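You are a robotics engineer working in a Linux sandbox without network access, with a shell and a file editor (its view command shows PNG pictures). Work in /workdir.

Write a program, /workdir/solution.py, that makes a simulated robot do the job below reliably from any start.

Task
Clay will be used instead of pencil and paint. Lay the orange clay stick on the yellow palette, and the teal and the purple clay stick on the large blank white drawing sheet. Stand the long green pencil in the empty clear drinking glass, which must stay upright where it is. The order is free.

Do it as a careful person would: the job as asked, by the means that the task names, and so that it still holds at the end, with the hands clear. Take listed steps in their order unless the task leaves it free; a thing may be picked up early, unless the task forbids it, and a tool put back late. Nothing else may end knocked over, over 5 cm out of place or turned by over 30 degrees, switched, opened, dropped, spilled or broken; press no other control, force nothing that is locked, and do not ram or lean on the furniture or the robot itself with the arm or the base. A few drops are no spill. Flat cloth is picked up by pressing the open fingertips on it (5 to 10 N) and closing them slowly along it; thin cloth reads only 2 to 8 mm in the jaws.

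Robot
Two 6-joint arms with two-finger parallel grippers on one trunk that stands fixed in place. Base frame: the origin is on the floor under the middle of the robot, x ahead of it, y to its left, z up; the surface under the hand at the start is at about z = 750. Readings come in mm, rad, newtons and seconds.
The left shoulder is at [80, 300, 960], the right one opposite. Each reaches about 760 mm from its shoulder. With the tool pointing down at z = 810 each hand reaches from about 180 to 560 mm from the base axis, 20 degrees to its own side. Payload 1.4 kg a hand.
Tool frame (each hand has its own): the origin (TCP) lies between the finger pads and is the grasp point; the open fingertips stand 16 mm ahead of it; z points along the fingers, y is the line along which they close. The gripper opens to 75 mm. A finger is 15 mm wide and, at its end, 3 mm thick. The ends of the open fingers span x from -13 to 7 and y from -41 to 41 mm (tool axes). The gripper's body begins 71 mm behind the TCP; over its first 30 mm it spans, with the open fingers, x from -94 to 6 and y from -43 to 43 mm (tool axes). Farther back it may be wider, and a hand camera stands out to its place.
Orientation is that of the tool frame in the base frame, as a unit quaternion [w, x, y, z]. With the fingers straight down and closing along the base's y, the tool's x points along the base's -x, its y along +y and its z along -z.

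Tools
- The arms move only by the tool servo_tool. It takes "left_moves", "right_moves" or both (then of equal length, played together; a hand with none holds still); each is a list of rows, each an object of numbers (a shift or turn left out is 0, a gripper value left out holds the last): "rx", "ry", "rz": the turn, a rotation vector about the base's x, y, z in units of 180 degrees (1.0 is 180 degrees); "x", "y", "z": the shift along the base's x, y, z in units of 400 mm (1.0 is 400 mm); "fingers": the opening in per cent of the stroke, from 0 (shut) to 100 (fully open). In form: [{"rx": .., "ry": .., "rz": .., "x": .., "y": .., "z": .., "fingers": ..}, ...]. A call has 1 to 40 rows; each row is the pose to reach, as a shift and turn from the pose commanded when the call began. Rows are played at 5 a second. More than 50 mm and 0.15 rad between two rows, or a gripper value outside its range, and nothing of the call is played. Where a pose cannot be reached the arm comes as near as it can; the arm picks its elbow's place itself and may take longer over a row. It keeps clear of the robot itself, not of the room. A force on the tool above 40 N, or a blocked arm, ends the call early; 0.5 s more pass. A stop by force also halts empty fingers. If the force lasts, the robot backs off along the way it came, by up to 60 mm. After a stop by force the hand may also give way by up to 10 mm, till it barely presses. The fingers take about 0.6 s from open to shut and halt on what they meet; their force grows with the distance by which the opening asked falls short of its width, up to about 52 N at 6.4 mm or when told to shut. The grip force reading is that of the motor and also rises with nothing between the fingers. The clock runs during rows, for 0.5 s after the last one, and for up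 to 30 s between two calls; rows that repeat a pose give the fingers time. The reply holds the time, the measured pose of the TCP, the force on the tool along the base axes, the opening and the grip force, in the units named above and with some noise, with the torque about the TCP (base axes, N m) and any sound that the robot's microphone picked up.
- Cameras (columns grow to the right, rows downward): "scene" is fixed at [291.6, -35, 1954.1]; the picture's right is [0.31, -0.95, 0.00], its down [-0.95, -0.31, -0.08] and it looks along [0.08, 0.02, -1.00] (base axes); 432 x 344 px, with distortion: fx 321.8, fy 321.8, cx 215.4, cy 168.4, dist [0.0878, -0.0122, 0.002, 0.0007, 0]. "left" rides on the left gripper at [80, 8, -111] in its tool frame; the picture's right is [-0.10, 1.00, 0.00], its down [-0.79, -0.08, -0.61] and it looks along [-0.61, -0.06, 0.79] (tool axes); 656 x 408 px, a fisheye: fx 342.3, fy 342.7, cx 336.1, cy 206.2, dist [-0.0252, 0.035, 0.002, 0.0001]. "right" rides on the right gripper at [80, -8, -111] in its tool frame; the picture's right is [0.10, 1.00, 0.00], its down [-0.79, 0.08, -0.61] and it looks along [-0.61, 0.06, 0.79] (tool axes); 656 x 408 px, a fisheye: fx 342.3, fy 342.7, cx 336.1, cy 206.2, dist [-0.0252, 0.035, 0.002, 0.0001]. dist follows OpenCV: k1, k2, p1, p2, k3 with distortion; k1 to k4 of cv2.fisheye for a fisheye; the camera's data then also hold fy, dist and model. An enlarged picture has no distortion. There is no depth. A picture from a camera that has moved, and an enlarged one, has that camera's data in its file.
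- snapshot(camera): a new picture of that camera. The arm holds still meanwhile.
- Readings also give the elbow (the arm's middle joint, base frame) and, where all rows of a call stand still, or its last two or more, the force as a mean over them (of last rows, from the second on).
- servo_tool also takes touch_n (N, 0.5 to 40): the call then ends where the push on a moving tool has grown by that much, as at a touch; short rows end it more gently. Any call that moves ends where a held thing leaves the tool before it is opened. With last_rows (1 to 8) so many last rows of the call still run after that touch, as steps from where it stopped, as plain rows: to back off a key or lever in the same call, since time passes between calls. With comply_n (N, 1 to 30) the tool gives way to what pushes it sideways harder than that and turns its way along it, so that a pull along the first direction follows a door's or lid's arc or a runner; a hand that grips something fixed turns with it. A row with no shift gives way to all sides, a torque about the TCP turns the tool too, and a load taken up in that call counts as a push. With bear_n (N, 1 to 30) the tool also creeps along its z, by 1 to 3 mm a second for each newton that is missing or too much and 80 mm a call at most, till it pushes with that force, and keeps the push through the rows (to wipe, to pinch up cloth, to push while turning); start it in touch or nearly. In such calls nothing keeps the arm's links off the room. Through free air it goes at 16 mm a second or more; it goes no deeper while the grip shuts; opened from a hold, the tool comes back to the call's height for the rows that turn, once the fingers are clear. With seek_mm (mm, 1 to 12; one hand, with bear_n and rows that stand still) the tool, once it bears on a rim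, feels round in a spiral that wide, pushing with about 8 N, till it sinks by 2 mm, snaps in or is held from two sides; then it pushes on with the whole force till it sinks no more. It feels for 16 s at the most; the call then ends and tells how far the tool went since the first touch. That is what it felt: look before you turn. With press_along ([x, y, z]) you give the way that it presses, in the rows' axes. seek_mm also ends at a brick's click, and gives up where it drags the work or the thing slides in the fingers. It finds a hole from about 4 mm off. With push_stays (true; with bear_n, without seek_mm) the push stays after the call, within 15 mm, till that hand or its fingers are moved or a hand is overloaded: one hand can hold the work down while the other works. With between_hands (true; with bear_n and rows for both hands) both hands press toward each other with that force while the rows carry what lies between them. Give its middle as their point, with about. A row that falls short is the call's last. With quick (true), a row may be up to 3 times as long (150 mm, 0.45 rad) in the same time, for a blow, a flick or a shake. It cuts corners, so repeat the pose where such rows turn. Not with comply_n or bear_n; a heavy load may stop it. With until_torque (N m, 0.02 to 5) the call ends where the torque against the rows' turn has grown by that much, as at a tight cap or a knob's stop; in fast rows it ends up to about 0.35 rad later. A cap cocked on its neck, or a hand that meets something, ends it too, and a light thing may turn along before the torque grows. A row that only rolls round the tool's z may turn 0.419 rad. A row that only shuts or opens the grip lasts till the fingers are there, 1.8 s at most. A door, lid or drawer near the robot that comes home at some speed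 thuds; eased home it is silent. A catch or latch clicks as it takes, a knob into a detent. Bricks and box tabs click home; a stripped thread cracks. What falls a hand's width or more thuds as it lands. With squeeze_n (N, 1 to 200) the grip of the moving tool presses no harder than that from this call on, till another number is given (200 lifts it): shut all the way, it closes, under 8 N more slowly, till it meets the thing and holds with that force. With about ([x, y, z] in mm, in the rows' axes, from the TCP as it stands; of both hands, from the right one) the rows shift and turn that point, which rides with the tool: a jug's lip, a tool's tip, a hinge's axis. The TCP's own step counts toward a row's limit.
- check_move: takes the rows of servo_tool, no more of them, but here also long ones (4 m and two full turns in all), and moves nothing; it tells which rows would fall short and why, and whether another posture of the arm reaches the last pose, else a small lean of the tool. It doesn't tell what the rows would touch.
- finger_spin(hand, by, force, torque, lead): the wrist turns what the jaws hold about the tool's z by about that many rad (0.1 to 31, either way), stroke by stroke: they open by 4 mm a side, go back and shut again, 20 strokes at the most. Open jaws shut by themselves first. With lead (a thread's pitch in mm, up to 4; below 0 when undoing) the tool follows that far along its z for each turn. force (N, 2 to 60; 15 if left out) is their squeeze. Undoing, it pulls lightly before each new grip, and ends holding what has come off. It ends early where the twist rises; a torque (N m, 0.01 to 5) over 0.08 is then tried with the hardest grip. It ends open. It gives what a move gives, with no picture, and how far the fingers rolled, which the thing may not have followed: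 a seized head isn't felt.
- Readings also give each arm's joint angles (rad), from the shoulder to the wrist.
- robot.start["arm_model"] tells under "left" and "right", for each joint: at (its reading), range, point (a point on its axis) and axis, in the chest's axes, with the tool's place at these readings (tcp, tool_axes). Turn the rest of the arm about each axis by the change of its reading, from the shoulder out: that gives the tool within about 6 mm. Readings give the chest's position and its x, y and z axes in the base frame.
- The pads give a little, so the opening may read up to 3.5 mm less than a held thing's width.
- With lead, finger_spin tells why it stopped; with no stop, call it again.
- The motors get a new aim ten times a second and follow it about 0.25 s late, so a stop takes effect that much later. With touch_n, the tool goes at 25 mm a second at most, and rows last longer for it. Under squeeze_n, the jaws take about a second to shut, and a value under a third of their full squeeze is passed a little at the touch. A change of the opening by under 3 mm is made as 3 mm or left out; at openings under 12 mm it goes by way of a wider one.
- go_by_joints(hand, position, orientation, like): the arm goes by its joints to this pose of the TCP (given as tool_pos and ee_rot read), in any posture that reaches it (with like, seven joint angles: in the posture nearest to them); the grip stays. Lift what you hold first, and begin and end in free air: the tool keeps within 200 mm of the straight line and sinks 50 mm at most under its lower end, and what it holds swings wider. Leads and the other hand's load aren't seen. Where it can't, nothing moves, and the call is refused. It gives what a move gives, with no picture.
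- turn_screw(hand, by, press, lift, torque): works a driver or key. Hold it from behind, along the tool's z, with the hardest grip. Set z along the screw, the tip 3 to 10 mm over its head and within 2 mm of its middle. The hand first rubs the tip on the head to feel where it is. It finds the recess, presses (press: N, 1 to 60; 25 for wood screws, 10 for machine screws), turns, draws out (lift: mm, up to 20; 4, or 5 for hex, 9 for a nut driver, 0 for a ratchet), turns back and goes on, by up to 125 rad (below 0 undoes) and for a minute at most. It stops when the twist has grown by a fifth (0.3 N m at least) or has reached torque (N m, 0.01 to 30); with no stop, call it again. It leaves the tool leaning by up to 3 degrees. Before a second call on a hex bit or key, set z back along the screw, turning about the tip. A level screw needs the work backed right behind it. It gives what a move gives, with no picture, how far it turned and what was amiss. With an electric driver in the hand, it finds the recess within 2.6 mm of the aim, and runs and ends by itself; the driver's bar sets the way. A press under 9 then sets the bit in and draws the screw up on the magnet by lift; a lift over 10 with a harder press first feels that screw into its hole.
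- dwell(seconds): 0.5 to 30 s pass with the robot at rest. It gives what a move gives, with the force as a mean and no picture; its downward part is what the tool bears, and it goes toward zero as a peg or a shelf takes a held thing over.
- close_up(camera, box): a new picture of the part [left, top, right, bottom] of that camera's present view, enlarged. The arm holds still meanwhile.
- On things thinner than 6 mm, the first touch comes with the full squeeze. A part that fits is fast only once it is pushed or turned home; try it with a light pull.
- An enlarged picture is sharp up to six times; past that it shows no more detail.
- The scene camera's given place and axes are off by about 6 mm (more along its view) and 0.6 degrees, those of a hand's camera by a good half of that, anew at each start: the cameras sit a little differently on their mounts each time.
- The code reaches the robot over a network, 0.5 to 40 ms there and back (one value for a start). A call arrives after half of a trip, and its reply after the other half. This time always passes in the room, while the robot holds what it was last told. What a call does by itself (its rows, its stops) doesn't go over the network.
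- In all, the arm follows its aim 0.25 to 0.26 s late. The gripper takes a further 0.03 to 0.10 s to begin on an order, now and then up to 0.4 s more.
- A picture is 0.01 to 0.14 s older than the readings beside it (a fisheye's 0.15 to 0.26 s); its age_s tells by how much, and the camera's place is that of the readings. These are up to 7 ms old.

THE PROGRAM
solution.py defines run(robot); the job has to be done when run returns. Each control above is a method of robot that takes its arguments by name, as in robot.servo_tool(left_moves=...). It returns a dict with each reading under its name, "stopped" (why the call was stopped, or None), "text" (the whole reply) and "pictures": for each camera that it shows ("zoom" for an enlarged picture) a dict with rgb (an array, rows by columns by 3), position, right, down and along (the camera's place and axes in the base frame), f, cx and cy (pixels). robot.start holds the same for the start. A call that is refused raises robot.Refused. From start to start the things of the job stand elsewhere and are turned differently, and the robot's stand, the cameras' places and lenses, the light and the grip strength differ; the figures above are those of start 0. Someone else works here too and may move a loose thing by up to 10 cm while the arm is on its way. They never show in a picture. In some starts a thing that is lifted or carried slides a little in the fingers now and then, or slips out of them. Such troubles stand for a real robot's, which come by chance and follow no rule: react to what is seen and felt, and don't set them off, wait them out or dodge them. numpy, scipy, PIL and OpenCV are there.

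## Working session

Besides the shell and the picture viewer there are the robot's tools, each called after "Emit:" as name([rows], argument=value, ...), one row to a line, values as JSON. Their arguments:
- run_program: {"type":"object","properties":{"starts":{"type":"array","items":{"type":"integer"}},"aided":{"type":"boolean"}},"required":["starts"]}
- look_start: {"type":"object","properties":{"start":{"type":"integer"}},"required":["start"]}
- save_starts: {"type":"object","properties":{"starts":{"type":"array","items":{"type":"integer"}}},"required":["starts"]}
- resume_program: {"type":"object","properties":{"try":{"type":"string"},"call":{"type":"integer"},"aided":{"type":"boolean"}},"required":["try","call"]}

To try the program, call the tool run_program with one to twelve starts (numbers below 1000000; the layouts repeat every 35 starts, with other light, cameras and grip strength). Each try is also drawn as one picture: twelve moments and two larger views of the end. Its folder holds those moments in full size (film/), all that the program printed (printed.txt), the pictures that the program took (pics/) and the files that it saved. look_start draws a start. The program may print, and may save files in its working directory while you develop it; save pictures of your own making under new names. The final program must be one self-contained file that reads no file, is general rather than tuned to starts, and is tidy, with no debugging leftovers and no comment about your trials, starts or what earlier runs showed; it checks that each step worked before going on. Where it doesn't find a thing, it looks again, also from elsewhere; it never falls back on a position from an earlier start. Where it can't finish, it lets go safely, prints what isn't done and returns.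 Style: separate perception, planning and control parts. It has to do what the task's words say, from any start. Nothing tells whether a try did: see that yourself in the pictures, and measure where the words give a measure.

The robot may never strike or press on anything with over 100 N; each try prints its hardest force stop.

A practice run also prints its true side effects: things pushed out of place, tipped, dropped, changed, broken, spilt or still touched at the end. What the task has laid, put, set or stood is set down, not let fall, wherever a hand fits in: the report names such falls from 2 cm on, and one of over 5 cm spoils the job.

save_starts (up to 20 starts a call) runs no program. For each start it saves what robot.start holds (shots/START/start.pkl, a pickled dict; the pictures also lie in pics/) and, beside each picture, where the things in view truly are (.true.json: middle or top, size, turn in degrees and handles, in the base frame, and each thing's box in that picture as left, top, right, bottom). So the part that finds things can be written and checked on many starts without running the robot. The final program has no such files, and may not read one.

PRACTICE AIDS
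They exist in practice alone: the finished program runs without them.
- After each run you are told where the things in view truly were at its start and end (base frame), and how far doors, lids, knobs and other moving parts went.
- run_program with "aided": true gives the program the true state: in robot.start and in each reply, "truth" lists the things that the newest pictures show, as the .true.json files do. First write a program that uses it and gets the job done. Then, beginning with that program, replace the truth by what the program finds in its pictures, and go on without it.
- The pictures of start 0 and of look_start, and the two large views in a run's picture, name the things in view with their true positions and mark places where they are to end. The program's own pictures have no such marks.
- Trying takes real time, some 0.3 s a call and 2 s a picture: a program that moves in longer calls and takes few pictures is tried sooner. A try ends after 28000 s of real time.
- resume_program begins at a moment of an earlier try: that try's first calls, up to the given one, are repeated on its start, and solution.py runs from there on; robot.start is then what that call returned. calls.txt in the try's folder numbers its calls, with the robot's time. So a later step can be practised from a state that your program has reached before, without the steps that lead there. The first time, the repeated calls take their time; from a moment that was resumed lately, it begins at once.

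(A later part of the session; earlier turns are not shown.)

View /workdir/viz/a.png

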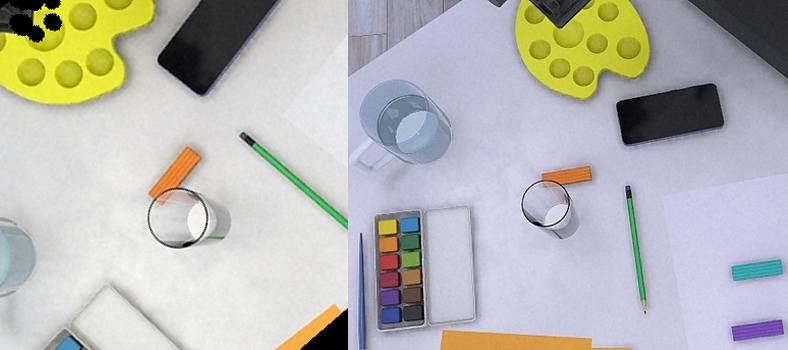

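```bash
cd /workdir && wc -l src/*.py && cat src/00_base.py && sed -n 1,330p src/10_perception.py
```

```text
  205 src/00_base.py
  560 src/10_perception.py
  115 src/20_arm.py
  364 src/21_planning.py
  141 src/30_control.py
  334 src/40_task.py
 1719 total
"""Lay three clay sticks on the palette and the drawing sheet, and stand the pencil in the glass.

Lengths are in mm, angles in rad, and positions in the robot's base frame.
"""
from collections import Counter
from dataclasses import dataclass, field, replace
from itertools import product

import cv2
import numpy as np
from scipy import ndimage
from scipy.optimize import least_squares
from scipy.spatial.transform import Rotation, Slerp

HANDS = ("left", "right")
UP = np.array([0.0, 0.0, 1.0])
LEVEL = np.array([1.0, 1.0, 0.0])
TOOL_DOWN = np.diag([-1.0, 1.0, -1.0])
FULL_OPENING = 75.0
PLATE = np.array([[-70.0, -415.0, 825.0], [170.0, 415.0, 893.0]])

GOALS = {"orange": "palette", "teal": "sheet", "purple": "sheet", "green": "glass"}
TABLE_Z = 750.0
STICK_SIZE = (70.0, 19.0, 10.0)
STICK_ON_EDGE = (70.0, 10.0, 19.0)
PENCIL_SIZE = (187.0, 8.0, 7.0)
PENCIL_GREEN = 149.0
SHEET_SIZE = (297.0, 210.0)
PALETTE_HEIGHT = 12.0
GLASS_RADIUS, GLASS_TAPER, GLASS_HEIGHT, GLASS_FLOOR = 31.0, 0.04, 132.0, 9.0
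JUG_RADIUS, JUG_HANDLE, JUG_HEIGHT = 45.0, 45.0, 130.0


class Trouble(Exception):
    """A step did not work out; the job has to be looked at afresh."""


def norm(v):
    return np.linalg.norm(v, axis=-1)


def unit(v):
    return v / np.maximum(norm(v), 1e-9)[..., None]


def turn(vector):
    """Rotation matrices for rotation vectors."""
    return Rotation.from_rotvec(vector).as_matrix()


def turn_about(axis, angle):
    return turn(np.multiply.outer(angle, np.eye(3)["xyz".index(axis)]))


def turn_vector(matrix):
    return Rotation.from_matrix(matrix).as_rotvec()


def heading(angle):
    """Horizontal unit vectors."""
    return np.stack([np.cos(angle), np.sin(angle), np.zeros_like(angle)], -1)


def azimuth_of(v):
    return np.arctan2(v[..., 1], v[..., 0])


def beyond(*excess):
    """The signed distance from a shape, given how far a point lies outside it in perpendicular directions."""
    excess = np.stack(np.broadcast_arrays(*excess), -1)
    return norm(np.maximum(excess, 0)) + np.minimum(excess.max(-1), 0)


def box_distance(points, box):
    return beyond(*np.moveaxis(abs(points - box.mean(0)) - np.ptp(box, axis=0) / 2, -1, 0))


def combinations(*values):
    """One array for each argument; together they run through every combination."""
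    return [grid.ravel() for grid in np.meshgrid(*values, indexing="ij")]


@dataclass(frozen=True)
class Pose:
    """A position and a rotation matrix, or arrays of them."""
    p: np.ndarray
    R: np.ndarray

    def __getitem__(self, index):
        return Pose(self.p[index], self.R[index])

    @classmethod
    def joined(cls, *paths):
        return cls(np.concatenate([np.reshape(path.p, (-1, 3)) for path in paths]),
                   np.concatenate([np.reshape(path.R, (-1, 3, 3)) for path in paths]))

    def turn_from(self, other):
        return turn_vector(self.R @ np.swapaxes(other.R, -1, -2))

    def shifted(self, shift):
        p = self.p + shift
        return Pose(p, np.broadcast_to(self.R, p.shape + (3,)))

    def to_base(self, point):
        return self.p + self.R @ point

    def to_tool(self, point):
        return self.R.T @ (point - self.p)


@dataclass(frozen=True)
class Bar:
    """A clay stick or the pencil; its size is length, width and height."""
    centre: np.ndarray
    axis: np.ndarray
    size: tuple

    def at(self, along):
        return self.centre + np.multiply.outer(along, self.axis)

    def points(self, count=9):
        return self.at(np.linspace(-0.5, 0.5, count) * self.size[0])

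    def distance(self, points):
        """The level distance from a bar that lies flat."""
        offsets = points - self.centre
        return beyond(abs(offsets @ self.axis) - self.size[0] / 2,
                      abs(offsets @ np.cross(UP, self.axis)) - self.size[1] / 2)

    def shifted(self, shift):
        return replace(self, centre=self.centre + shift)

    def facing(self, direction):
        return self if self.axis @ direction >= 0 else replace(self, axis=-self.axis)

    def in_tool(self, pose):
        return Bar(pose.to_tool(self.centre), pose.R.T @ self.axis, self.size)

    def in_base(self, pose):
        return Bar(pose.to_base(self.centre), pose.R @ self.axis, self.size)


@dataclass(frozen=True)
class Vessel:
    """An upright round thing that narrows from its rim downward by taper mm a mm."""
    foot: np.ndarray
    radius: float
    height: float
    taper: float = 0.0

    @property
    def rim(self):
        return self.foot + self.height * UP

    def rim_points(self, count=16):
        return self.rim + self.radius * heading(np.arange(count) * 2 * np.pi / count)

    def distance(self, points):
        above = points[..., 2] - self.rim[2]
        return beyond(norm((points - self.foot)[..., :2]) - self.radius - self.taper * np.minimum(above, 0), above)

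    def shifted(self, shift):
        return replace(self, foot=self.foot + shift)


@dataclass(frozen=True)
class Grid:
    """Square cells on a level plane. Rows run along x, columns along y."""
    corner: np.ndarray
    step: float

    def point(self, index):
        return self.corner + self.step * np.asarray(index, float) @ np.eye(3)[:2]

    def cells(self, shape):
        return self.point(np.moveaxis(np.indices(shape), 0, -1))

    def sample(self, layer, points):
        index = np.clip(np.round((points - self.corner)[..., :2] / self.step), 0, np.array(layer.shape) - 1).astype(int)
        return layer[index[..., 0], index[..., 1]]


@dataclass(frozen=True)
class Area:
    """A level surface; depth holds each cell's distance from its edge, negative outside."""
    grid: Grid
    depth: np.ndarray

    @property
    def z(self):
        return self.grid.corner[2]

    @property
    def middle(self):
        return self.grid.point(np.argwhere(self.depth >= self.depth.max() - 2).mean(0))

    def margin(self, points):
        return self.grid.sample(self.depth, points)

    def deep_points(self, spacing, depth):
        stride = max(int(spacing / self.grid.step), 1)
        return self.grid.point(np.argwhere(self.depth[::stride, ::stride] >= depth) * stride)

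    def shifted(self, shift):
        return replace(self, grid=Grid(self.grid.corner + shift, self.grid.step))


# ---------------------------------------------------------------- perception

# Lowest and highest hue in degrees, and lowest saturation, once the table is made white.
COLOURS = {"orange": (10, 42, 0.5), "teal": (160, 200, 0.38), "purple": (248, 295, 0.3),
           "green": (105, 160, 0.3), "upright green": (78, 160, 0.22), "yellow": (48, 75, 0.35)}
SHEET_SLOPE = 0.002
CLEAR_EDGES = 0.27
WORKSPACE = np.array([[100.0, -600.0, TABLE_Z], [860.0, 760.0, TABLE_Z]])


class Picture:
    """A white-balanced camera picture with its geometry and a mask of what the robot itself hides."""

    def __init__(self, data, shift=0.0):
        self.position = np.array(data["position"], float) + shift
        self.axes = np.array([data["right"], data["down"], data["along"]], float)
        self.focal = np.array([data["f"], data.get("fy", data["f"])])
        self.middle = np.array([data["cx"], data["cy"]])
        self.fisheye = data.get("model") == "fisheye"
        self.dist = np.array(data.get("dist", np.zeros(5)), float)
        rgb = np.asarray(data["rgb"], np.float32)
        lightness = rgb.min(2)
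        white = np.median(rgb[lightness >= np.percentile(lightness, 75)], 0)
        self.rgb = rgb / np.maximum(white, 1)
        self.size = np.array(rgb.shape[1::-1])
        self.hidden = np.zeros(rgb.shape[:2], np.uint8)

    def project(self, points):
        local = (points - self.position) @ self.axes.T
        k = self.dist
        if self.fisheye:
            angle = np.arctan2(norm(local[..., :2]), local[..., 2])[..., None]
            flat = unit(local[..., :2]) * angle * np.polyval([*k[::-1], 1], angle ** 2)
        else:
            flat = local[..., :2] / np.maximum(local[..., 2:], 1e-3)
            square = np.minimum((flat ** 2).sum(-1, keepdims=True), 2.0)
            skew = k[[3, 2]]
            flat = flat * (np.polyval([k[4], k[1], k[0], 1], square) + 2 * (flat @ skew)[..., None]) + square * skew
        return np.clip(self.middle + self.focal * flat, -1e4, 1e4)

    def shows(self, points, border=0):
        pixels = self.project(points)
        return ((pixels >= border) & (pixels <= self.size - 1 - border)).all(-1)

    def box_at(self, pixel, zoom):
        """The part of the picture round that pixel, as close_up takes it."""
        size = self.size / zoom
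        low = np.clip(pixel - size / 2, 0, self.size - size)
        return [int(v) for v in (*low, *(low + size))]

    def hide_balls(self, centres, radii):
        sizes = radii * self.focal[0] / np.maximum((centres - self.position) @ self.axes[2], 50)
        for pixel, size in zip(self.project(centres), sizes):
            cv2.circle(self.hidden, (int(pixel[0]), int(pixel[1])), int(size), 1, -1)

    def outline(self, points):
        hull = cv2.convexHull(self.project(points).astype(np.int32))
        return cv2.fillConvexPoly(np.zeros_like(self.hidden), hull, 1)

    def hide_gripper(self, parts):
        """Hide the dark pixels on and near the given convex parts."""
        near = cv2.dilate(np.max([self.outline(part) for part in parts], 0), np.ones((31, 31), np.uint8))
        smooth = cv2.blur(self.rgb, (3, 3))
        dark = (smooth.max(2) < 0.6) & (np.ptp(smooth, axis=2) < 0.14)
        self.hidden |= cv2.dilate(near & dark, np.ones((5, 5), np.uint8))


def colour_mask(rgb, colour, sheen=0.0):
    """Where the picture has that colour, which a sheen may have made paler by the given share."""
    low, high, saturation = COLOURS[colour]
    hue, sat, value = cv2.split(cv2.cvtColor(rgb, cv2.COLOR_RGB2HSV))
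    return (hue > low) & (hue < high) & (sat > saturation * (1 - sheen)) & (value > 0.25)


def disc(radius):
    return cv2.getStructuringElement(cv2.MORPH_ELLIPSE, (2 * int(round(radius)) + 1,) * 2)


def blank_mask(rgb):
    """Where the surface is as white as the table or the sheet."""
    smooth = cv2.blur(rgb, (3, 3))
    return (smooth.min(2) > 0.72) & (np.ptp(smooth, axis=2) < 0.12)


def pale_mask(rgb):
    """Where the surface is white, or white in a shadow."""
    return (rgb.min(2) > 0.35) & (np.ptp(rgb, axis=2) < 0.2)


def largest_patch(mask):
    labels, _ = ndimage.label(mask)
    return labels == 1 + np.bincount(labels.ravel(), minlength=2)[1:].argmax()


def peak(scores):
    return np.array(np.unravel_index(scores.argmax(), scores.shape))


def onto_plane(camera, points, z):
    """Where the camera's rays through the points meet a level plane."""
    return camera + (points - camera) * (z - camera[2]) / (points[..., 2:] - camera[2])


class TopView:
    """A level plane seen from above, pieced together from pictures."""

    def __init__(self, low, high, z, step):
        self.grid, self.step = Grid(np.array([low[0], low[1], z], float), step), step
        self.shape = tuple(np.ceil((np.array(high[:2]) - low[:2]) / step).astype(int))
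        self.rgb = np.ones(self.shape + (3,), np.float32)
        self.slope = np.zeros(self.shape + (2,), np.float32)
        self.weight = np.zeros(self.shape, np.float32)

    @classmethod
    def around(cls, point, half, step, picture):
        view = cls(point - half, point + half, point[2], step)
        view.add(picture)
        return view

    @property
    def seen(self):
        return self.weight > 0

    def sees(self, points):
        return self.grid.sample(self.seen, points)

    def points(self, mask):
        return self.grid.point(np.argwhere(mask))

    def within(self, radius, point):
        return norm((self.grid.cells(self.shape) - point) * LEVEL) < radius

    def mask(self, colour, sheen=0.0):
        return colour_mask(self.rgb, colour, sheen) & self.seen

    def add(self, picture):
        """Take over the cells that lie nearer to the middle of this picture than of the earlier ones."""
        cells = self.grid.cells(self.shape)
        shown = 8 * np.argwhere(picture.shows(cells[::8, ::8]))
        if not len(shown):
            return
        window = tuple(slice(max(low - 8, 0), high + 9) for low, high in zip(shown.min(0), shown.max(0)))
        pixels = picture.project(cells[window]).astype(np.float32)
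        rgb = cv2.remap(picture.rgb, pixels, None, cv2.INTER_LINEAR, borderMode=cv2.BORDER_REPLICATE)
        clear = cv2.remap(1 - picture.hidden, pixels, None, cv2.INTER_NEAREST) > 0
        inside = np.minimum(pixels, picture.size - 1 - pixels).min(-1)
        weight = np.minimum(cv2.distanceTransform(clear.astype(np.uint8), cv2.DIST_L2, 3), inside - 1)
        better = weight > self.weight[window]
        self.rgb[window][better], self.weight[window][better] = rgb[better], weight[better]
        self.slope[window][better] = self._faint_slope(rgb, weight > 0)[better]

    def _faint_slope(self, rgb, valid):
        """The relative change of brightness per mm on white surfaces, zero elsewhere."""
        light = cv2.GaussianBlur(np.log(rgb[..., :2].mean(2) + 0.01), (0, 0), 2.0 / self.step)
        plain = cv2.erode((blank_mask(rgb) & valid).astype(np.uint8), disc(6 / self.step))
        return np.stack(np.gradient(light, self.step), -1) * plain[..., None]


def bar_kernel(length, width, angle, step):
    """Weights for the inside of a turned rectangle and for a band round it."""
    half = int((length / 2 + 12) / step)
    offsets = Grid(-half * step * LEVEL, step).cells((2 * half + 1,) * 2)
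    distance = Bar(np.zeros(3), heading(angle), (length, width)).distance(offsets)
    return [(part / part.sum()).astype(np.float32) for part in (distance <= 0, (distance > 4) & (distance < 10))]


def match_bar(mask, seen, length, width, angle, step):
    """Score and cell of the rectangle that the mask fills best and overflows least."""
    inside, band = bar_kernel(length, width, angle, step)
    filled = mask.astype(np.float32)
    evidence = filled - 0.5 * (seen & ~mask).astype(np.float32)
    score = (cv2.filter2D(evidence, -1, inside, borderType=cv2.BORDER_CONSTANT)
             - cv2.filter2D(filled, -1, 1.5 * band, borderType=cv2.BORDER_CONSTANT))
    return score.max(), peak(score)


def main_axis(points):
    return np.linalg.eigh(np.cov(points.T))[1][:, -1]


def coloured_length(size):
    return PENCIL_GREEN if size == PENCIL_SIZE else size[0]


def find_bar(view, colour, least_score=0.5, sheen=0.25):
    """The stick of that colour, lying flat or on edge, or the pencil for green."""
    sizes = [PENCIL_SIZE] if colour == "green" else [STICK_SIZE, STICK_ON_EDGE]
    length, mask = coloured_length(sizes[0]), view.mask(colour, sheen)
    ground = (pale_mask(view.rgb) | view.mask("yellow")) & view.seen
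    labels, _ = ndimage.label(cv2.dilate(mask.astype(np.uint8), disc(2 / view.step)))
    best, pad = (least_score, None), int(0.6 * length / view.step)
    for label, box in enumerate(ndimage.find_objects(labels), 1):
        cells = np.argwhere((labels[box] == label) & mask[box])
        if not 0.2 < len(cells) * view.step ** 2 / (length * sizes[0][1]) < 5:
            continue
        window = tuple(slice(max(side.start - pad, 0), side.stop + pad) for side in box)
        around = cv2.dilate((labels[window] == label).astype(np.uint8), disc(10 / view.step)) > mask[window]
        if colour == "orange" and ground[window][around].mean() < 0.3:
            continue
        angles = azimuth_of(main_axis(cells)) + np.radians([0, 1.5, -1.5, 4, -4, 8, -8, 15, -15, 25, -25, 40, -40])
        for size, angle in product(sizes, angles):
            score, cell = match_bar(mask[window], view.seen[window], length, size[1], angle, view.step)
            if score > best[0]:
                best = (score, Bar(view.grid.point(cell + [side.start for side in window]), heading(angle), size))
    return best[1] and fit_bar(view, view.points(mask), best[1])


def fit_bar(view, points, rough):
    """The bar that fits the coloured points, placed by its visible ends."""
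    length = coloured_length(rough.size)
    points = points[replace(rough, size=(1.1 * length, rough.size[1])).distance(points) < 5]
    centre, axis = points.mean(0), main_axis(points)
    ends = [centre + sign * axis * np.percentile(sign * (points - centre) @ axis, 99.5) for sign in (1, -1)]
    ends = [end for end in ends if view.sees(end + 6 * unit(end - centre))]
    if ends:
        centre = np.mean([end - unit(end - centre) * length / 2 for end in ends], 0)
    return Bar(centre, axis, rough.size)


def coloured_corners(bar):
    """Points on the edges of the bar's coloured part; the pencil is round, the sticks' edges are blunt."""
    angles = (np.arange(8) + 0.5) * np.pi / 4
    section = np.clip(heading(angles)[:, :2] * (1.05 if bar.size == PENCIL_SIZE else 2.2), -1, 1) * bar.size[1:] / 2
    across = unit(np.cross(UP, bar.axis))
    rings = bar.at(np.linspace(-0.5, 0.5, 5) * coloured_length(bar.size))
    return (rings[:, None] + section @ [across, np.cross(bar.axis, across)]).reshape(-1, 3)


def patch_extent(picture, colour, expected):
    """Directions, how far the coloured patch near the expected outline reaches in them, and where it is cut off."""
    near = cv2.dilate(expected, disc(30)) > picture.hidden
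    mask = colour_mask(cv2.blur(picture.rgb, (3, 3)), colour, sheen=0.55 if colour == "green" else 0.3) & near
    labels, count = ndimage.label(cv2.morphologyEx(mask.astype(np.uint8), cv2.MORPH_OPEN, disc(1)))
    votes = np.bincount(labels.ravel(), cv2.blur(expected.astype(np.float32), (31, 31)).ravel() + 0.01)
    pixels = np.argwhere(labels == 1 + votes[1:].argmax())[:, ::-1] if count else []
    if len(pixels) < 0.2 * (expected > picture.hidden).sum() + 30:
        return None
    corners = cv2.approxPolyDP(cv2.convexHull(pixels.astype(np.int32)), 1.0, True)[:, 0]
    sides = np.roll(corners, -1, 0) - corners
    long = norm(sides) > 25
    all_round = heading(np.arange(24) * np.pi / 12)[:, :2]
    directions = np.vstack([all_round, unit(sides[long] @ [[0, -1], [1, 0]])])
    touched = np.vstack([pixels[(pixels @ all_round.T).argmax(0)], (corners + sides // 2)[long]])
    room = cv2.distanceTransform(np.pad(near, 1).astype(np.uint8), cv2.DIST_L2, 3)[1:-1, 1:-1]
    return directions, (pixels @ directions.T).max(0) + 0.5, room[touched[:, 1], touched[:, 0]] < 4


def fit_outline(picture, colour, bar, along):
    """The bar as a hand's camera shows it from close by, or None if no patch near the given bar has its outline.

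    The hand's true tilt and height are not well known, so the bar may lie higher and aslant to that camera.
    The result is levelled about the point that lies so far along its axis.
    """
    extent = patch_extent(picture, colour, picture.outline(coloured_corners(bar)))
    if not extent:
        return None
    directions, reach, cut_off = extent
    spread = np.array([25.0, 25.0, 5.0, 0.3, 0.06, 1.0])

    def changed(shift, yaw, slope):
        axis = unit(heading(azimuth_of(bar.axis) + yaw) + slope * UP)
        return Bar(bar.at(along) + shift - along * axis, axis, bar.size)

    def misses(values):
        *shift, yaw, slope, blur = values * spread
        excess = (picture.project(coloured_corners(changed(shift, yaw, slope))) @ directions.T).max(0) + blur - reach
        return np.r_[np.where(cut_off, np.minimum(excess, 0), excess) / 2.5, values]

    best = least_squares(misses, np.zeros(len(spread)), loss="soft_l1", f_scale=1.5)
    *shift, yaw, _, _ = best.x * spread
    return changed(shift, yaw, 0.0) if (best.fun ** 2).sum() < 45 else None


def find_pencil_end(picture, pencil):
    """The lower end of the green of a pencil that is held roughly as given, its axis pointing down."""
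    expected = pencil.at(PENCIL_GREEN / 2)
    view = TopView.around(expected, 110, 0.7, picture)
    mask = view.mask("upright green")
    shaft = onto_plane(picture.position, pencil.at(np.linspace(-0.5, 0.5, 12) * PENCIL_GREEN), expected[2])
    labels, count = ndimage.label(cv2.dilate(mask.astype(np.uint8), disc(1.5 / view.step)))
    blobs = [view.points((labels == label) & mask) for label in range(1, count + 1)]
    blobs = [blob for blob in blobs if len(blob) * view.step ** 2 > 30]
    if not blobs:
        return None
    blob = min(blobs, key=lambda points: norm(points[:, None] - shaft).min(1).mean() - np.sqrt(len(points)) * view.step)
    along = (blob - shaft[0]) @ unit(blob.mean(0) - shaft[0] + shaft[-1] - shaft[0])
    end = blob[along > np.percentile(along, 99) - 0.8 * PENCIL_SIZE[1]].mean(0)
    return end if norm(end - expected) < 60 else None


def pencil_stands_in(view, glass):
    """Whether green leans over the glass's rim, and reaches no farther out than a pencil that stands in it."""
    mask = view.mask("upright green")
    labels, _ = ndimage.label(cv2.dilate(mask.astype(np.uint8), disc(5 / view.step)))
    touching = np.unique(view.grid.sample(labels, glass.rim_points(64)))
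    distances = norm(view.points(mask & np.isin(labels, touching[touching > 0])) - glass.rim)
    return len(distances) * view.step ** 2 > 60 and distances.max() < 3 * glass.radius


def is_free(view, stick, colour):
    """Whether the surface round the place meant for a held stick looks like its goal: yellow, or white."""
    held = cv2.dilate(view.mask(colour).astype(np.uint8), disc(4 / view.step)) > 0
    near = (stick.distance(view.grid.cells(view.shape)) < 20) & view.seen & ~held
    fitting = view.mask("yellow") if GOALS[colour] == "palette" else pale_mask(view.rgb)
    return (near & ~fitting).sum() <= 0.15 * near.sum()


def area_of(view, mask, z):
    mask = np.pad(mask > 0, 1)
    depth = (ndimage.distance_transform_edt(mask) - ndimage.distance_transform_edt(~mask))[1:-1, 1:-1]
    return Area(Grid(view.grid.corner * LEVEL + z * UP, view.step), depth * view.step)


def find_palette(view):
    yellow = cv2.morphologyEx(view.mask("yellow").astype(np.uint8), cv2.MORPH_CLOSE, disc(3 / view.step))
    closed = cv2.morphologyEx(largest_patch(yellow).astype(np.uint8), cv2.MORPH_CLOSE, disc(13 / view.step))
    palette = area_of(view, ndimage.binary_fill_holes(closed), TABLE_Z + PALETTE_HEIGHT)
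    return palette if palette.depth.max() > 55 else None


def find_clutter(view):
    """Low things that a fingertip should not come down on: the palette and whatever is large and dark."""
    solid = ((view.rgb.max(2) < 0.5) & view.seen) | view.mask("yellow")
    return area_of(view, cv2.morphologyEx(solid.astype(np.uint8), cv2.MORPH_OPEN, disc(8 / view.step)), TABLE_Z)


def bare_table(view):
    """Where the table top or the sheet shows: the largest even white surface."""
```

```bash
cd /workdir && sed -n 330,560p src/10_perception.py && cat src/20_arm.py
```

```text
    """Where the table top or the sheet shows: the largest even white surface."""
    even = blank_mask(view.rgb) & view.seen & (norm(view.slope) < 6 * SHEET_SLOPE)
    return largest_patch(cv2.morphologyEx(even.astype(np.uint8), cv2.MORPH_OPEN, disc(12 / view.step)))


def widest_blank(view, among):
    """The middle of the widest bare part of the table that is not far from the given point."""
    depth = area_of(view, bare_table(view), TABLE_Z).depth * view.within(380, among)
    return view.points(depth >= depth.max() - 8).mean(0) * LEVEL + TABLE_Z * UP


def offset_between(view, reference, point):
    """The shift that lays the coloured and the dark things round that point onto those of the reference."""
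    def contrast(top, wanted):
        marks = np.clip(np.ptp(top.rgb, axis=2), 0.15, 0.45) + np.clip(0.5 - top.rgb.max(2), 0, 0.3)
        fine, coarse = (cv2.GaussianBlur(marks, (0, 0), size / top.step) for size in (3, 15))
        return (fine - coarse) * cv2.erode((top.seen & wanted).astype(np.uint8), disc(12 / top.step))

    most = int(55 / view.step)
    match = cv2.matchTemplate(np.pad(contrast(reference, True), most), contrast(view, view.within(300, point)),
                              cv2.TM_CCORR)
    return np.r_[peak(match) - most, 0] * view.step * (match.max() > 0)


def fitted_view(picture, table, point):
    """The top view by a hand's camera, whose place is corrected so that it agrees with the table's round the point."""
    rough, view = (TopView(*WORKSPACE, table.grid.corner[2], table.step) for _ in range(2))
    rough.add(picture)
    picture.position = picture.position + offset_between(rough, table, point)
    view.add(picture)
    return view


def edge_pair(slope, length, width, play):
    """How well a rising and a falling edge show, so many rows before and after each cell."""
    slope = cv2.blur(np.clip(slope / SHEET_SLOPE, -1, 1), (2 * width, 2))
    for sign in (1, -1):
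        beside = np.maximum(np.roll(sign * slope, 3, 0), np.roll(sign * slope, -3, 0))
        ridges = np.maximum(sign * slope - np.maximum(beside, 0), 0)
        yield np.roll(cv2.dilate(ridges, np.ones((2 * play + 1, 1))), sign * length, 0)


def sheet_scores(slope, taken, doubt, angle, step, play):
    """For sheets turned by the angle: how well the edges stand out, on a grid turned likewise, and its mapping."""
    side = int(np.hypot(*taken.shape))
    along, across = heading(angle)[:2], heading(angle + np.pi / 2)[:2]
    mapping = np.column_stack([along, across, (np.array(taken.shape) - 1) / 2 - (along + across) * (side - 1) / 2])

    def turned(layer, outside=0.0):
        return cv2.warpAffine(layer.astype(np.float32), mapping[::-1][:, [1, 0, 2]], (side, side),
                              flags=cv2.INTER_LINEAR | cv2.WARP_INVERSE_MAP, borderValue=outside)

    length, width = (int(round(size / step / 2)) for size in SHEET_SIZE)
    edges = np.stack([*edge_pair(turned(slope @ along), length, width, play),
                      *(edge.T for edge in edge_pair(turned(slope @ across).T, width, length, play))])
    overlap = np.maximum(cv2.blur(turned(taken), (2 * width, 2 * length)) - 0.02, 0)
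    return (edges.sum(0) - 0.7 * edges.max(0)) / 3.3 - 2 * overlap - turned(doubt, outside=1.0), mapping


def find_sheet(view, table, expected, least_score, play=0):
    """The rectangle of the sheet's size that is brighter than its surround in the view, and bare in the table's.

    Each edge may be off by so many cells of play.
    """
    grid = Grid(view.grid.corner * LEVEL + TABLE_Z * UP, 2 * view.step)
    slope = cv2.blur(view.slope, (3, 3))[::2, ::2]
    taken = area_of(table, table.seen & ~bare_table(table), TABLE_Z).depth[::2, ::2] > 10
    points = grid.cells(taken.shape)
    doubt = 0.1 * np.minimum(norm(points - expected) / 200, 1) ** 2
    best = (least_score, None)
    for angle in np.radians(np.arange(0, 180, 1.5)):
        scores, mapping = sheet_scores(slope, taken, doubt, angle, grid.step, play)
        if scores.max() > best[0]:
            best = (scores.max(), Bar(grid.point(mapping @ [*peak(scores), 1]), heading(angle), SHEET_SIZE))
    return best[1] and Area(grid, -best[1].distance(points))


def find_glass(view, least_score=0.55):
    """The glass, whose rim shows as a thin dark ring in a top view at the rim's height."""
    light = view.rgb.mean(2)
    around = cv2.morphologyEx(light, cv2.MORPH_CLOSE, disc(3.5 / view.step))
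    line = np.clip((1 - light / np.maximum(around, 0.4)) / 0.25, 0, 1) * view.seen
    half = int((GLASS_RADIUS + 12) / view.step)
    radii = np.hypot(*np.mgrid[-half:half + 1, -half:half + 1]) * view.step
    best = (least_score, None)
    for radius in GLASS_RADIUS + np.array([-3.0, -2.0, -1.0, 0.0, 1.0]):
        ring = np.clip(1.2 - abs(radii - radius) / max(view.step, 1.0), 0, 1).astype(np.float32)
        beside = (abs(abs(radii - radius) - 6) < 2).astype(np.float32)
        score = cv2.filter2D(line, -1, ring / ring.sum() - beside / beside.sum(), borderType=cv2.BORDER_CONSTANT)
        score /= np.maximum(cv2.filter2D(view.seen.astype(np.float32), -1, ring / ring.sum()), 0.5)
        rim = view.grid.point(peak(score))
        if score.max() > best[0]:
            best = (score.max(), Vessel(rim - GLASS_HEIGHT * UP, GLASS_RADIUS, GLASS_HEIGHT, GLASS_TAPER))
    return best[1]


def find_jugs(view, camera):
    """Things of bluish glass. Their outline is centred on the point at half their height."""
    red, green, blue = cv2.split(cv2.GaussianBlur(view.rgb, (0, 0), 2 / view.step))
    tinted = (green > 1.035 * red) & (blue > 1.035 * red) & (red > 0.7 * green) & (red > 0.35) & view.seen
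    solid = ndimage.binary_fill_holes(cv2.morphologyEx(tinted.astype(np.uint8), cv2.MORPH_CLOSE, disc(5 / view.step)))
    labels, count = ndimage.label(cv2.morphologyEx(solid.astype(np.uint8), cv2.MORPH_OPEN, disc(22 / view.step)))
    middles = [onto_plane(camera, view.points(labels == label).mean(0), TABLE_Z + JUG_HEIGHT / 2)
               for label in range(1, count + 1)]
    return [Vessel(middle - JUG_HEIGHT / 2 * UP, JUG_RADIUS + JUG_HANDLE, JUG_HEIGHT) for middle in middles]


@dataclass(frozen=True)
class Scene:
    """What is known of the table. Bars go by their colour; things that were not found are left out."""
    bars: dict = field(default_factory=dict)
    areas: dict = field(default_factory=dict)
    glass: Vessel = None
    jugs: tuple = ()
    clutter: Area = None
    pencil_stands: bool = False

    @classmethod
    def read(cls, table, rims, camera, earlier):
        """From top views at the heights of the bars and of the glass's rim."""
        glass = find_glass(rims)
        stands = bool(glass) and pencil_stands_in(rims, glass)
        bars = {colour: find_bar(table, colour) for colour in GOALS if not (stands and colour == "green")}
        scene = cls({colour: bar for colour, bar in bars.items() if bar}, {}, glass,
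                    find_jugs(table, camera), find_clutter(table), stands)
        expected = replace(scene, areas=earlier.areas).likely_sheet(table)
        return scene.with_areas(palette=find_palette(table), sheet=find_sheet(table, table, expected, CLEAR_EDGES))

    def with_areas(self, **areas):
        return replace(self, areas={**self.areas, **{name: area for name, area in areas.items() if area}})

    def likely_sheet(self, table):
        if "sheet" in self.areas:
            return self.areas["sheet"].middle
        return widest_blank(table, np.mean(self.landmarks() if self.bars else WORKSPACE, 0))

    @property
    def complete(self):
        return self.glass and "palette" in self.areas and len(self.bars) + self.pencil_stands == len(GOALS)

    def filled_in(self, earlier, sightings):
        """With the goals and vessels of an earlier look, and bars seen by a hand, where none were found."""
        return replace(self, bars={**sightings, **self.bars}, areas={**earlier.areas, **self.areas},
                       glass=self.glass or earlier.glass, jugs=self.jugs or earlier.jugs)

    def covers(self, points):
        """Which of the points lie on or close to a thing of the job."""
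        gaps = [bar.distance(points) - 25 for bar in self.bars.values()]
        gaps += [-area.margin(points) - 10 for area in self.areas.values()]
        gaps += [vessel.distance(points) - 50 for vessel in self.vessels()]
        return np.min([np.ones(len(points)), *gaps], 0) < 0

    def landmarks(self):
        points = [bar.centre for bar in self.bars.values()] + [area.middle for area in self.areas.values()]
        return np.reshape(points + ([self.glass.foot] if self.glass else []), (-1, 3))

    def vessels(self):
        """The tall things, the glass with room for a pencil that leans out of it."""
        if not self.glass:
            return self.jugs
        if self.pencil_stands:
            return [*self.jugs, self.glass, Vessel(self.glass.foot, 2 * GLASS_RADIUS, GLASS_FLOOR + PENCIL_SIZE[0], 0.4)]
        return [*self.jugs, self.glass]

    def has_goal(self, colour):
        return bool(self.glass) if colour == "green" else GOALS[colour] in self.areas

    def is_done(self, colour):
        if colour == "green":
            return self.pencil_stands
        if colour not in self.bars or not self.has_goal(colour):
            return False
        return self.areas[GOALS[colour]].margin(self.bars[colour].points()).min() > STICK_SIZE[1] / 2

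    def gap_to_others(self, points, colour):
        """The level distance from the other bars and from the edges of low clutter."""
        gaps = [bar.distance(points) for other, bar in self.bars.items() if other != colour]
        return np.min([abs(self.clutter.margin(points)), *gaps], 0)

    def shifted(self, shift):
        return Scene({colour: bar.shifted(shift) for colour, bar in self.bars.items()},
                     {name: area.shifted(shift) for name, area in self.areas.items()},
                     self.glass and self.glass.shifted(shift), [jug.shifted(shift) for jug in self.jugs],
                     self.clutter.shifted(shift), self.pencil_stands)


class Eyes:
    """Takes the pictures. The scene camera's given place is corrected by a shift that the hands' cameras reveal."""

    def __init__(self, robot, hands):
        self.robot, self.hands, self.shift = robot, hands, np.zeros(3)

    @property
    def overview(self):
        return Picture(self.robot.start["pictures"]["scene"], self.shift)

    def workspace(self):
        """Points on the table that the hands may reach and the scene camera can show."""
        x, y = combinations(np.arange(WORKSPACE[0][0] + 90, WORKSPACE[1][0] - 80, 30.0),
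                            np.arange(WORKSPACE[0][1] + 60, WORKSPACE[1][1] - 60, 30.0))
        points, overview = np.stack([x, y, np.full_like(x, TABLE_Z)], -1), self.overview
        behind_plate = box_distance(onto_plane(overview.position, points, PLATE[1, 2]), PLATE) < 12
        return points[overview.shows(points, border=4) & ~behind_plate]

    def _enlarge(self, pixel, zoom):
        reply = self.robot.close_up(camera="scene", box=self.overview.box_at(pixel, zoom))
        picture = Picture(reply["pictures"]["zoom"], self.shift)
        picture.hidden |= picture.outline(np.array(list(product(*(PLATE + [[-5], [5]]).T))))
        return picture

    def _without_arms(self, picture, margin):
        for hand in self.hands:
            centres, radii = hand.balls(hand.arm.hand_balls(hand.gap))
            picture.hide_balls(centres, radii + margin)
        return picture

    def close_up(self, point, zoom):
        return self._without_arms(self._enlarge(self.overview.project(point), zoom), 8)

    def close_ups(self, points):
        """Enlarged parts of the scene camera's view that together show the points."""
        overview = self.overview
        middles = np.stack(combinations(*[[0.2, 0.5, 0.8]] * 2), -1) * overview.size
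        needed = np.unique(norm((overview.project(points)[:, None] - middles) / overview.size).argmin(1))
        return [self._without_arms(self._enlarge(middle, 2.5), 14) for middle in middles[needed]]

    def from_hand(self, hand):
        picture = Picture(self.robot.snapshot(camera=hand.name)["pictures"][hand.name])
        fingers = hand.arm.finger_points(hand.gap)
        picture.hide_gripper([hand.pose.p + finger @ hand.pose.R.T for finger in fingers])
        return picture


# ---------------------------------------------------------------- planning: the arm

# Cuts through a finger in the tool frame: z, lowest x, highest x, thickness.
FINGER_SECTIONS = ((16, -13, 7, 3), (0, -22, 7, 7), (-16, -34, 8, 12), (-32, -46, 8, 18), (-46, -86, 9, 25),
                   (-60, -88, 10, 30))
FINGERTIP = np.array([[-13.0, 0.0, 16.0], [7.0, 0.0, 16.0]])
PINCH = np.array([-3.0, 0.0, 11.0])
# The hand's camera, and the middle of the part of its view that the fingers leave free.
HAND_CAMERA, CLEAR_RAY = np.array([80.0, 0.0, -111.0]), np.array([-0.36, 0.0, 0.933])
# Balls along the arm: link, share of its length, radius.
ARM_BALLS = ([(0, share, 45) for share in (0.4, 0.6, 0.8)] + [(1, 0.0, 55)]
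             + [(1, share, 42) for share in (0.2, 0.4, 0.6, 0.8)]
             + [(2, 0.0, 48), (2, 0.5, 45), (3, 0.0, 38), (3, 0.5, 36), (3, 1.0, 36)])
# A few balls (x, y, z, radius) that enclose the whole hand.
HAND_HULL = np.array([[-10, 0, -15, 58], [-44, 0, -70, 85], [-44, 0, -130, 45], [20, 0, -125, 30], [80, 0, -122, 35]])


class Arm:
    """Kinematics and shape of one arm.

    A posture holds the azimuth, the upper arm's dip, the elbow's bend and the wrist's pitch, swing and roll.
    Points in the arm's vertical plane are complex numbers: radius + 1j * height.
    """

    def __init__(self, start, hand):
        model = start["arm_model"][hand]
        used = [i for i, (low, high) in enumerate(model["range"]) if high > low]
        chest = np.array(start["chest axes"]).T
        joints = np.array(model["point"])[used] @ chest.T + start["chest position"]
        axes = np.array(model["axis"])[used] @ chest.T
        tool = Pose(chest @ model["tcp"] + start["chest position"], chest @ np.array(model["tool_axes"]).T)
        self.hand = hand
        self.side = 1.0 if hand == "left" else -1.0
        self.base = joints[0] * LEVEL
        self.wrist = tool.to_tool(joints[5] + axes[5] * ((joints[4] - joints[5]) @ axes[5]))
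        azimuth, wrist, pitch, _, _ = self._wrist_angles(tool)
        self.shoulder, elbow, knuckle = (joints[1:4] - self.base) @ heading(azimuth) + 1j * joints[1:4, 2]
        self.upper, self.fore = abs(elbow - self.shoulder), abs(knuckle - elbow)
        self.link = (wrist - knuckle) * np.exp(-1j * pitch)
        signs = np.sign([axes[0, 2], 1, 1, 1, -axes[4] @ tool.R[:, 0], axes[5] @ tool.R[:, 2]])
        travel = np.array(model["range"])[used] - np.array(model["at"])[used, None]
        self.limits = np.sort(self._solve(tool)[0][:, None] + signs[:, None] * travel)

    def _wrist_angles(self, pose):
        wrist = pose.to_base(self.wrist) - self.base
        azimuth = azimuth_of(wrist)
        out, fingers = heading(azimuth), pose.R[..., 2]
        swing = np.arcsin(np.clip((fingers * np.cross(UP, out)).sum(-1), -1, 1))
        pitch = np.arctan2((fingers * out).sum(-1), -fingers[..., 2])
        hinge = out * np.cos(pitch)[..., None] + UP * np.sin(pitch)[..., None]
        roll = np.arctan2((hinge * pose.R[..., 1]).sum(-1), -(hinge * pose.R[..., 0]).sum(-1))
        return azimuth, norm(wrist[..., :2]) + 1j * wrist[..., 2], pitch, swing, roll

    def _solve(self, pose):
        azimuth, wrist, pitch, swing, roll = self._wrist_angles(pose)
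        span = wrist - self.link * np.exp(1j * pitch) - self.shoulder
        cosine = (abs(span) ** 2 - self.upper ** 2 - self.fore ** 2) / (2 * self.upper * self.fore)
        bend = np.arccos(np.clip(cosine, -1, 1))
        rise = np.angle(span) + np.arctan2(self.fore * np.sin(bend), self.upper + self.fore * np.cos(bend))
        return np.stack([azimuth, -rise, bend, rise - bend - pitch, swing, roll], -1), abs(cosine) < 1

    def posture(self, pose):
        return self._solve(pose)[0]

    def slack(self, posture):
        """The angle left to the nearest joint limit, to the stretched elbow or to the wrist's singularity."""
        to_limit = np.minimum(posture - self.limits[:, 0], self.limits[:, 1] - posture).min(-1)
        return np.minimum(to_limit, np.minimum(posture[..., 2] - 0.3, 1.4 - abs(posture[..., 4])))

    def reach(self, pose):
        """The slack at these poses; negative where they are out of reach."""
        posture, solved = self._solve(pose)
        return np.where(solved, self.slack(posture), -1.0)

    def _chain(self, posture):
        azimuth, dip, bend, flex = np.moveaxis(posture[..., :4], -1, 0)
        pitch = -dip - bend - flex
        elbow = self.shoulder + self.upper * np.exp(-1j * dip)
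        knuckle = elbow + self.fore * np.exp(-1j * (dip + bend))
        wrist = knuckle + self.link * np.exp(1j * pitch)
        plane = np.stack([self.shoulder + 0 * elbow, elbow, knuckle, wrist, wrist + 70 * np.exp(1j * pitch)], -1)
        return self.base + plane.real[..., None] * heading(azimuth)[..., None, :] + plane.imag[..., None] * UP, pitch

    def pose(self, posture):
        chain, pitch = self._chain(posture)
        R = (turn_about("z", posture[..., 0]) @ turn_about("y", -pitch) @ turn_about("x", posture[..., 4])
             @ TOOL_DOWN @ turn_about("z", posture[..., 5]))
        return Pose(chain[..., 3, :] - R @ self.wrist, R)

    @staticmethod
    def finger_points(gap):
        """For each finger, points on its faces in the tool frame."""
        return np.array([[(x, side * (gap / 2 + y), z) for z, back, front, thick in FINGER_SECTIONS for y in (0, thick)
                          for x in np.linspace(back, front, 2 + int((front - back) / 22))] for side in (-1, 1)])

    def hand_balls(self, gap, load=None):
        """Rows (x, y, z, radius) in the tool frame that outline the hand, its camera and a bar that it holds."""
        balls = [(*point, 0) for point in self.finger_points(gap).reshape(-1, 3)]
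        balls += [(x, y, z, 0) for x, y, z in product(np.linspace(-98, 10, 5), (-45, 0, 45), (-62, -90))]
        balls += [(-44, 0, z, 31) for z in (-105, -135)] + [(-86, 0, -98, 16)]
        balls += [(x, self.side * x / 10, -125, 6) for x in (0, 20, 40, 60)] + [(87, self.side * 8, -122, 17)]
        if load:
            balls += [(*point, load.size[2] / 2) for point in load.points(int(load.size[0] / 12))]
        return np.array(balls, float)

    def balls(self, posture, in_tool):
        """Centres and radii of the given balls in the tool frame, followed by balls along the arm's links."""
        chain, _ = self._chain(posture)
        pose = self.pose(posture)
        hand = pose.p[..., None, :] + in_tool[:, :3] @ np.swapaxes(pose.R, -1, -2)
        link, share, radii = np.array(ARM_BALLS).T
        first, second = chain[..., link.astype(int), :], chain[..., link.astype(int) + 1, :]
        return np.concatenate([hand, first + (second - first) * share[:, None]], -2), np.r_[in_tool[:, 3], radii]
```

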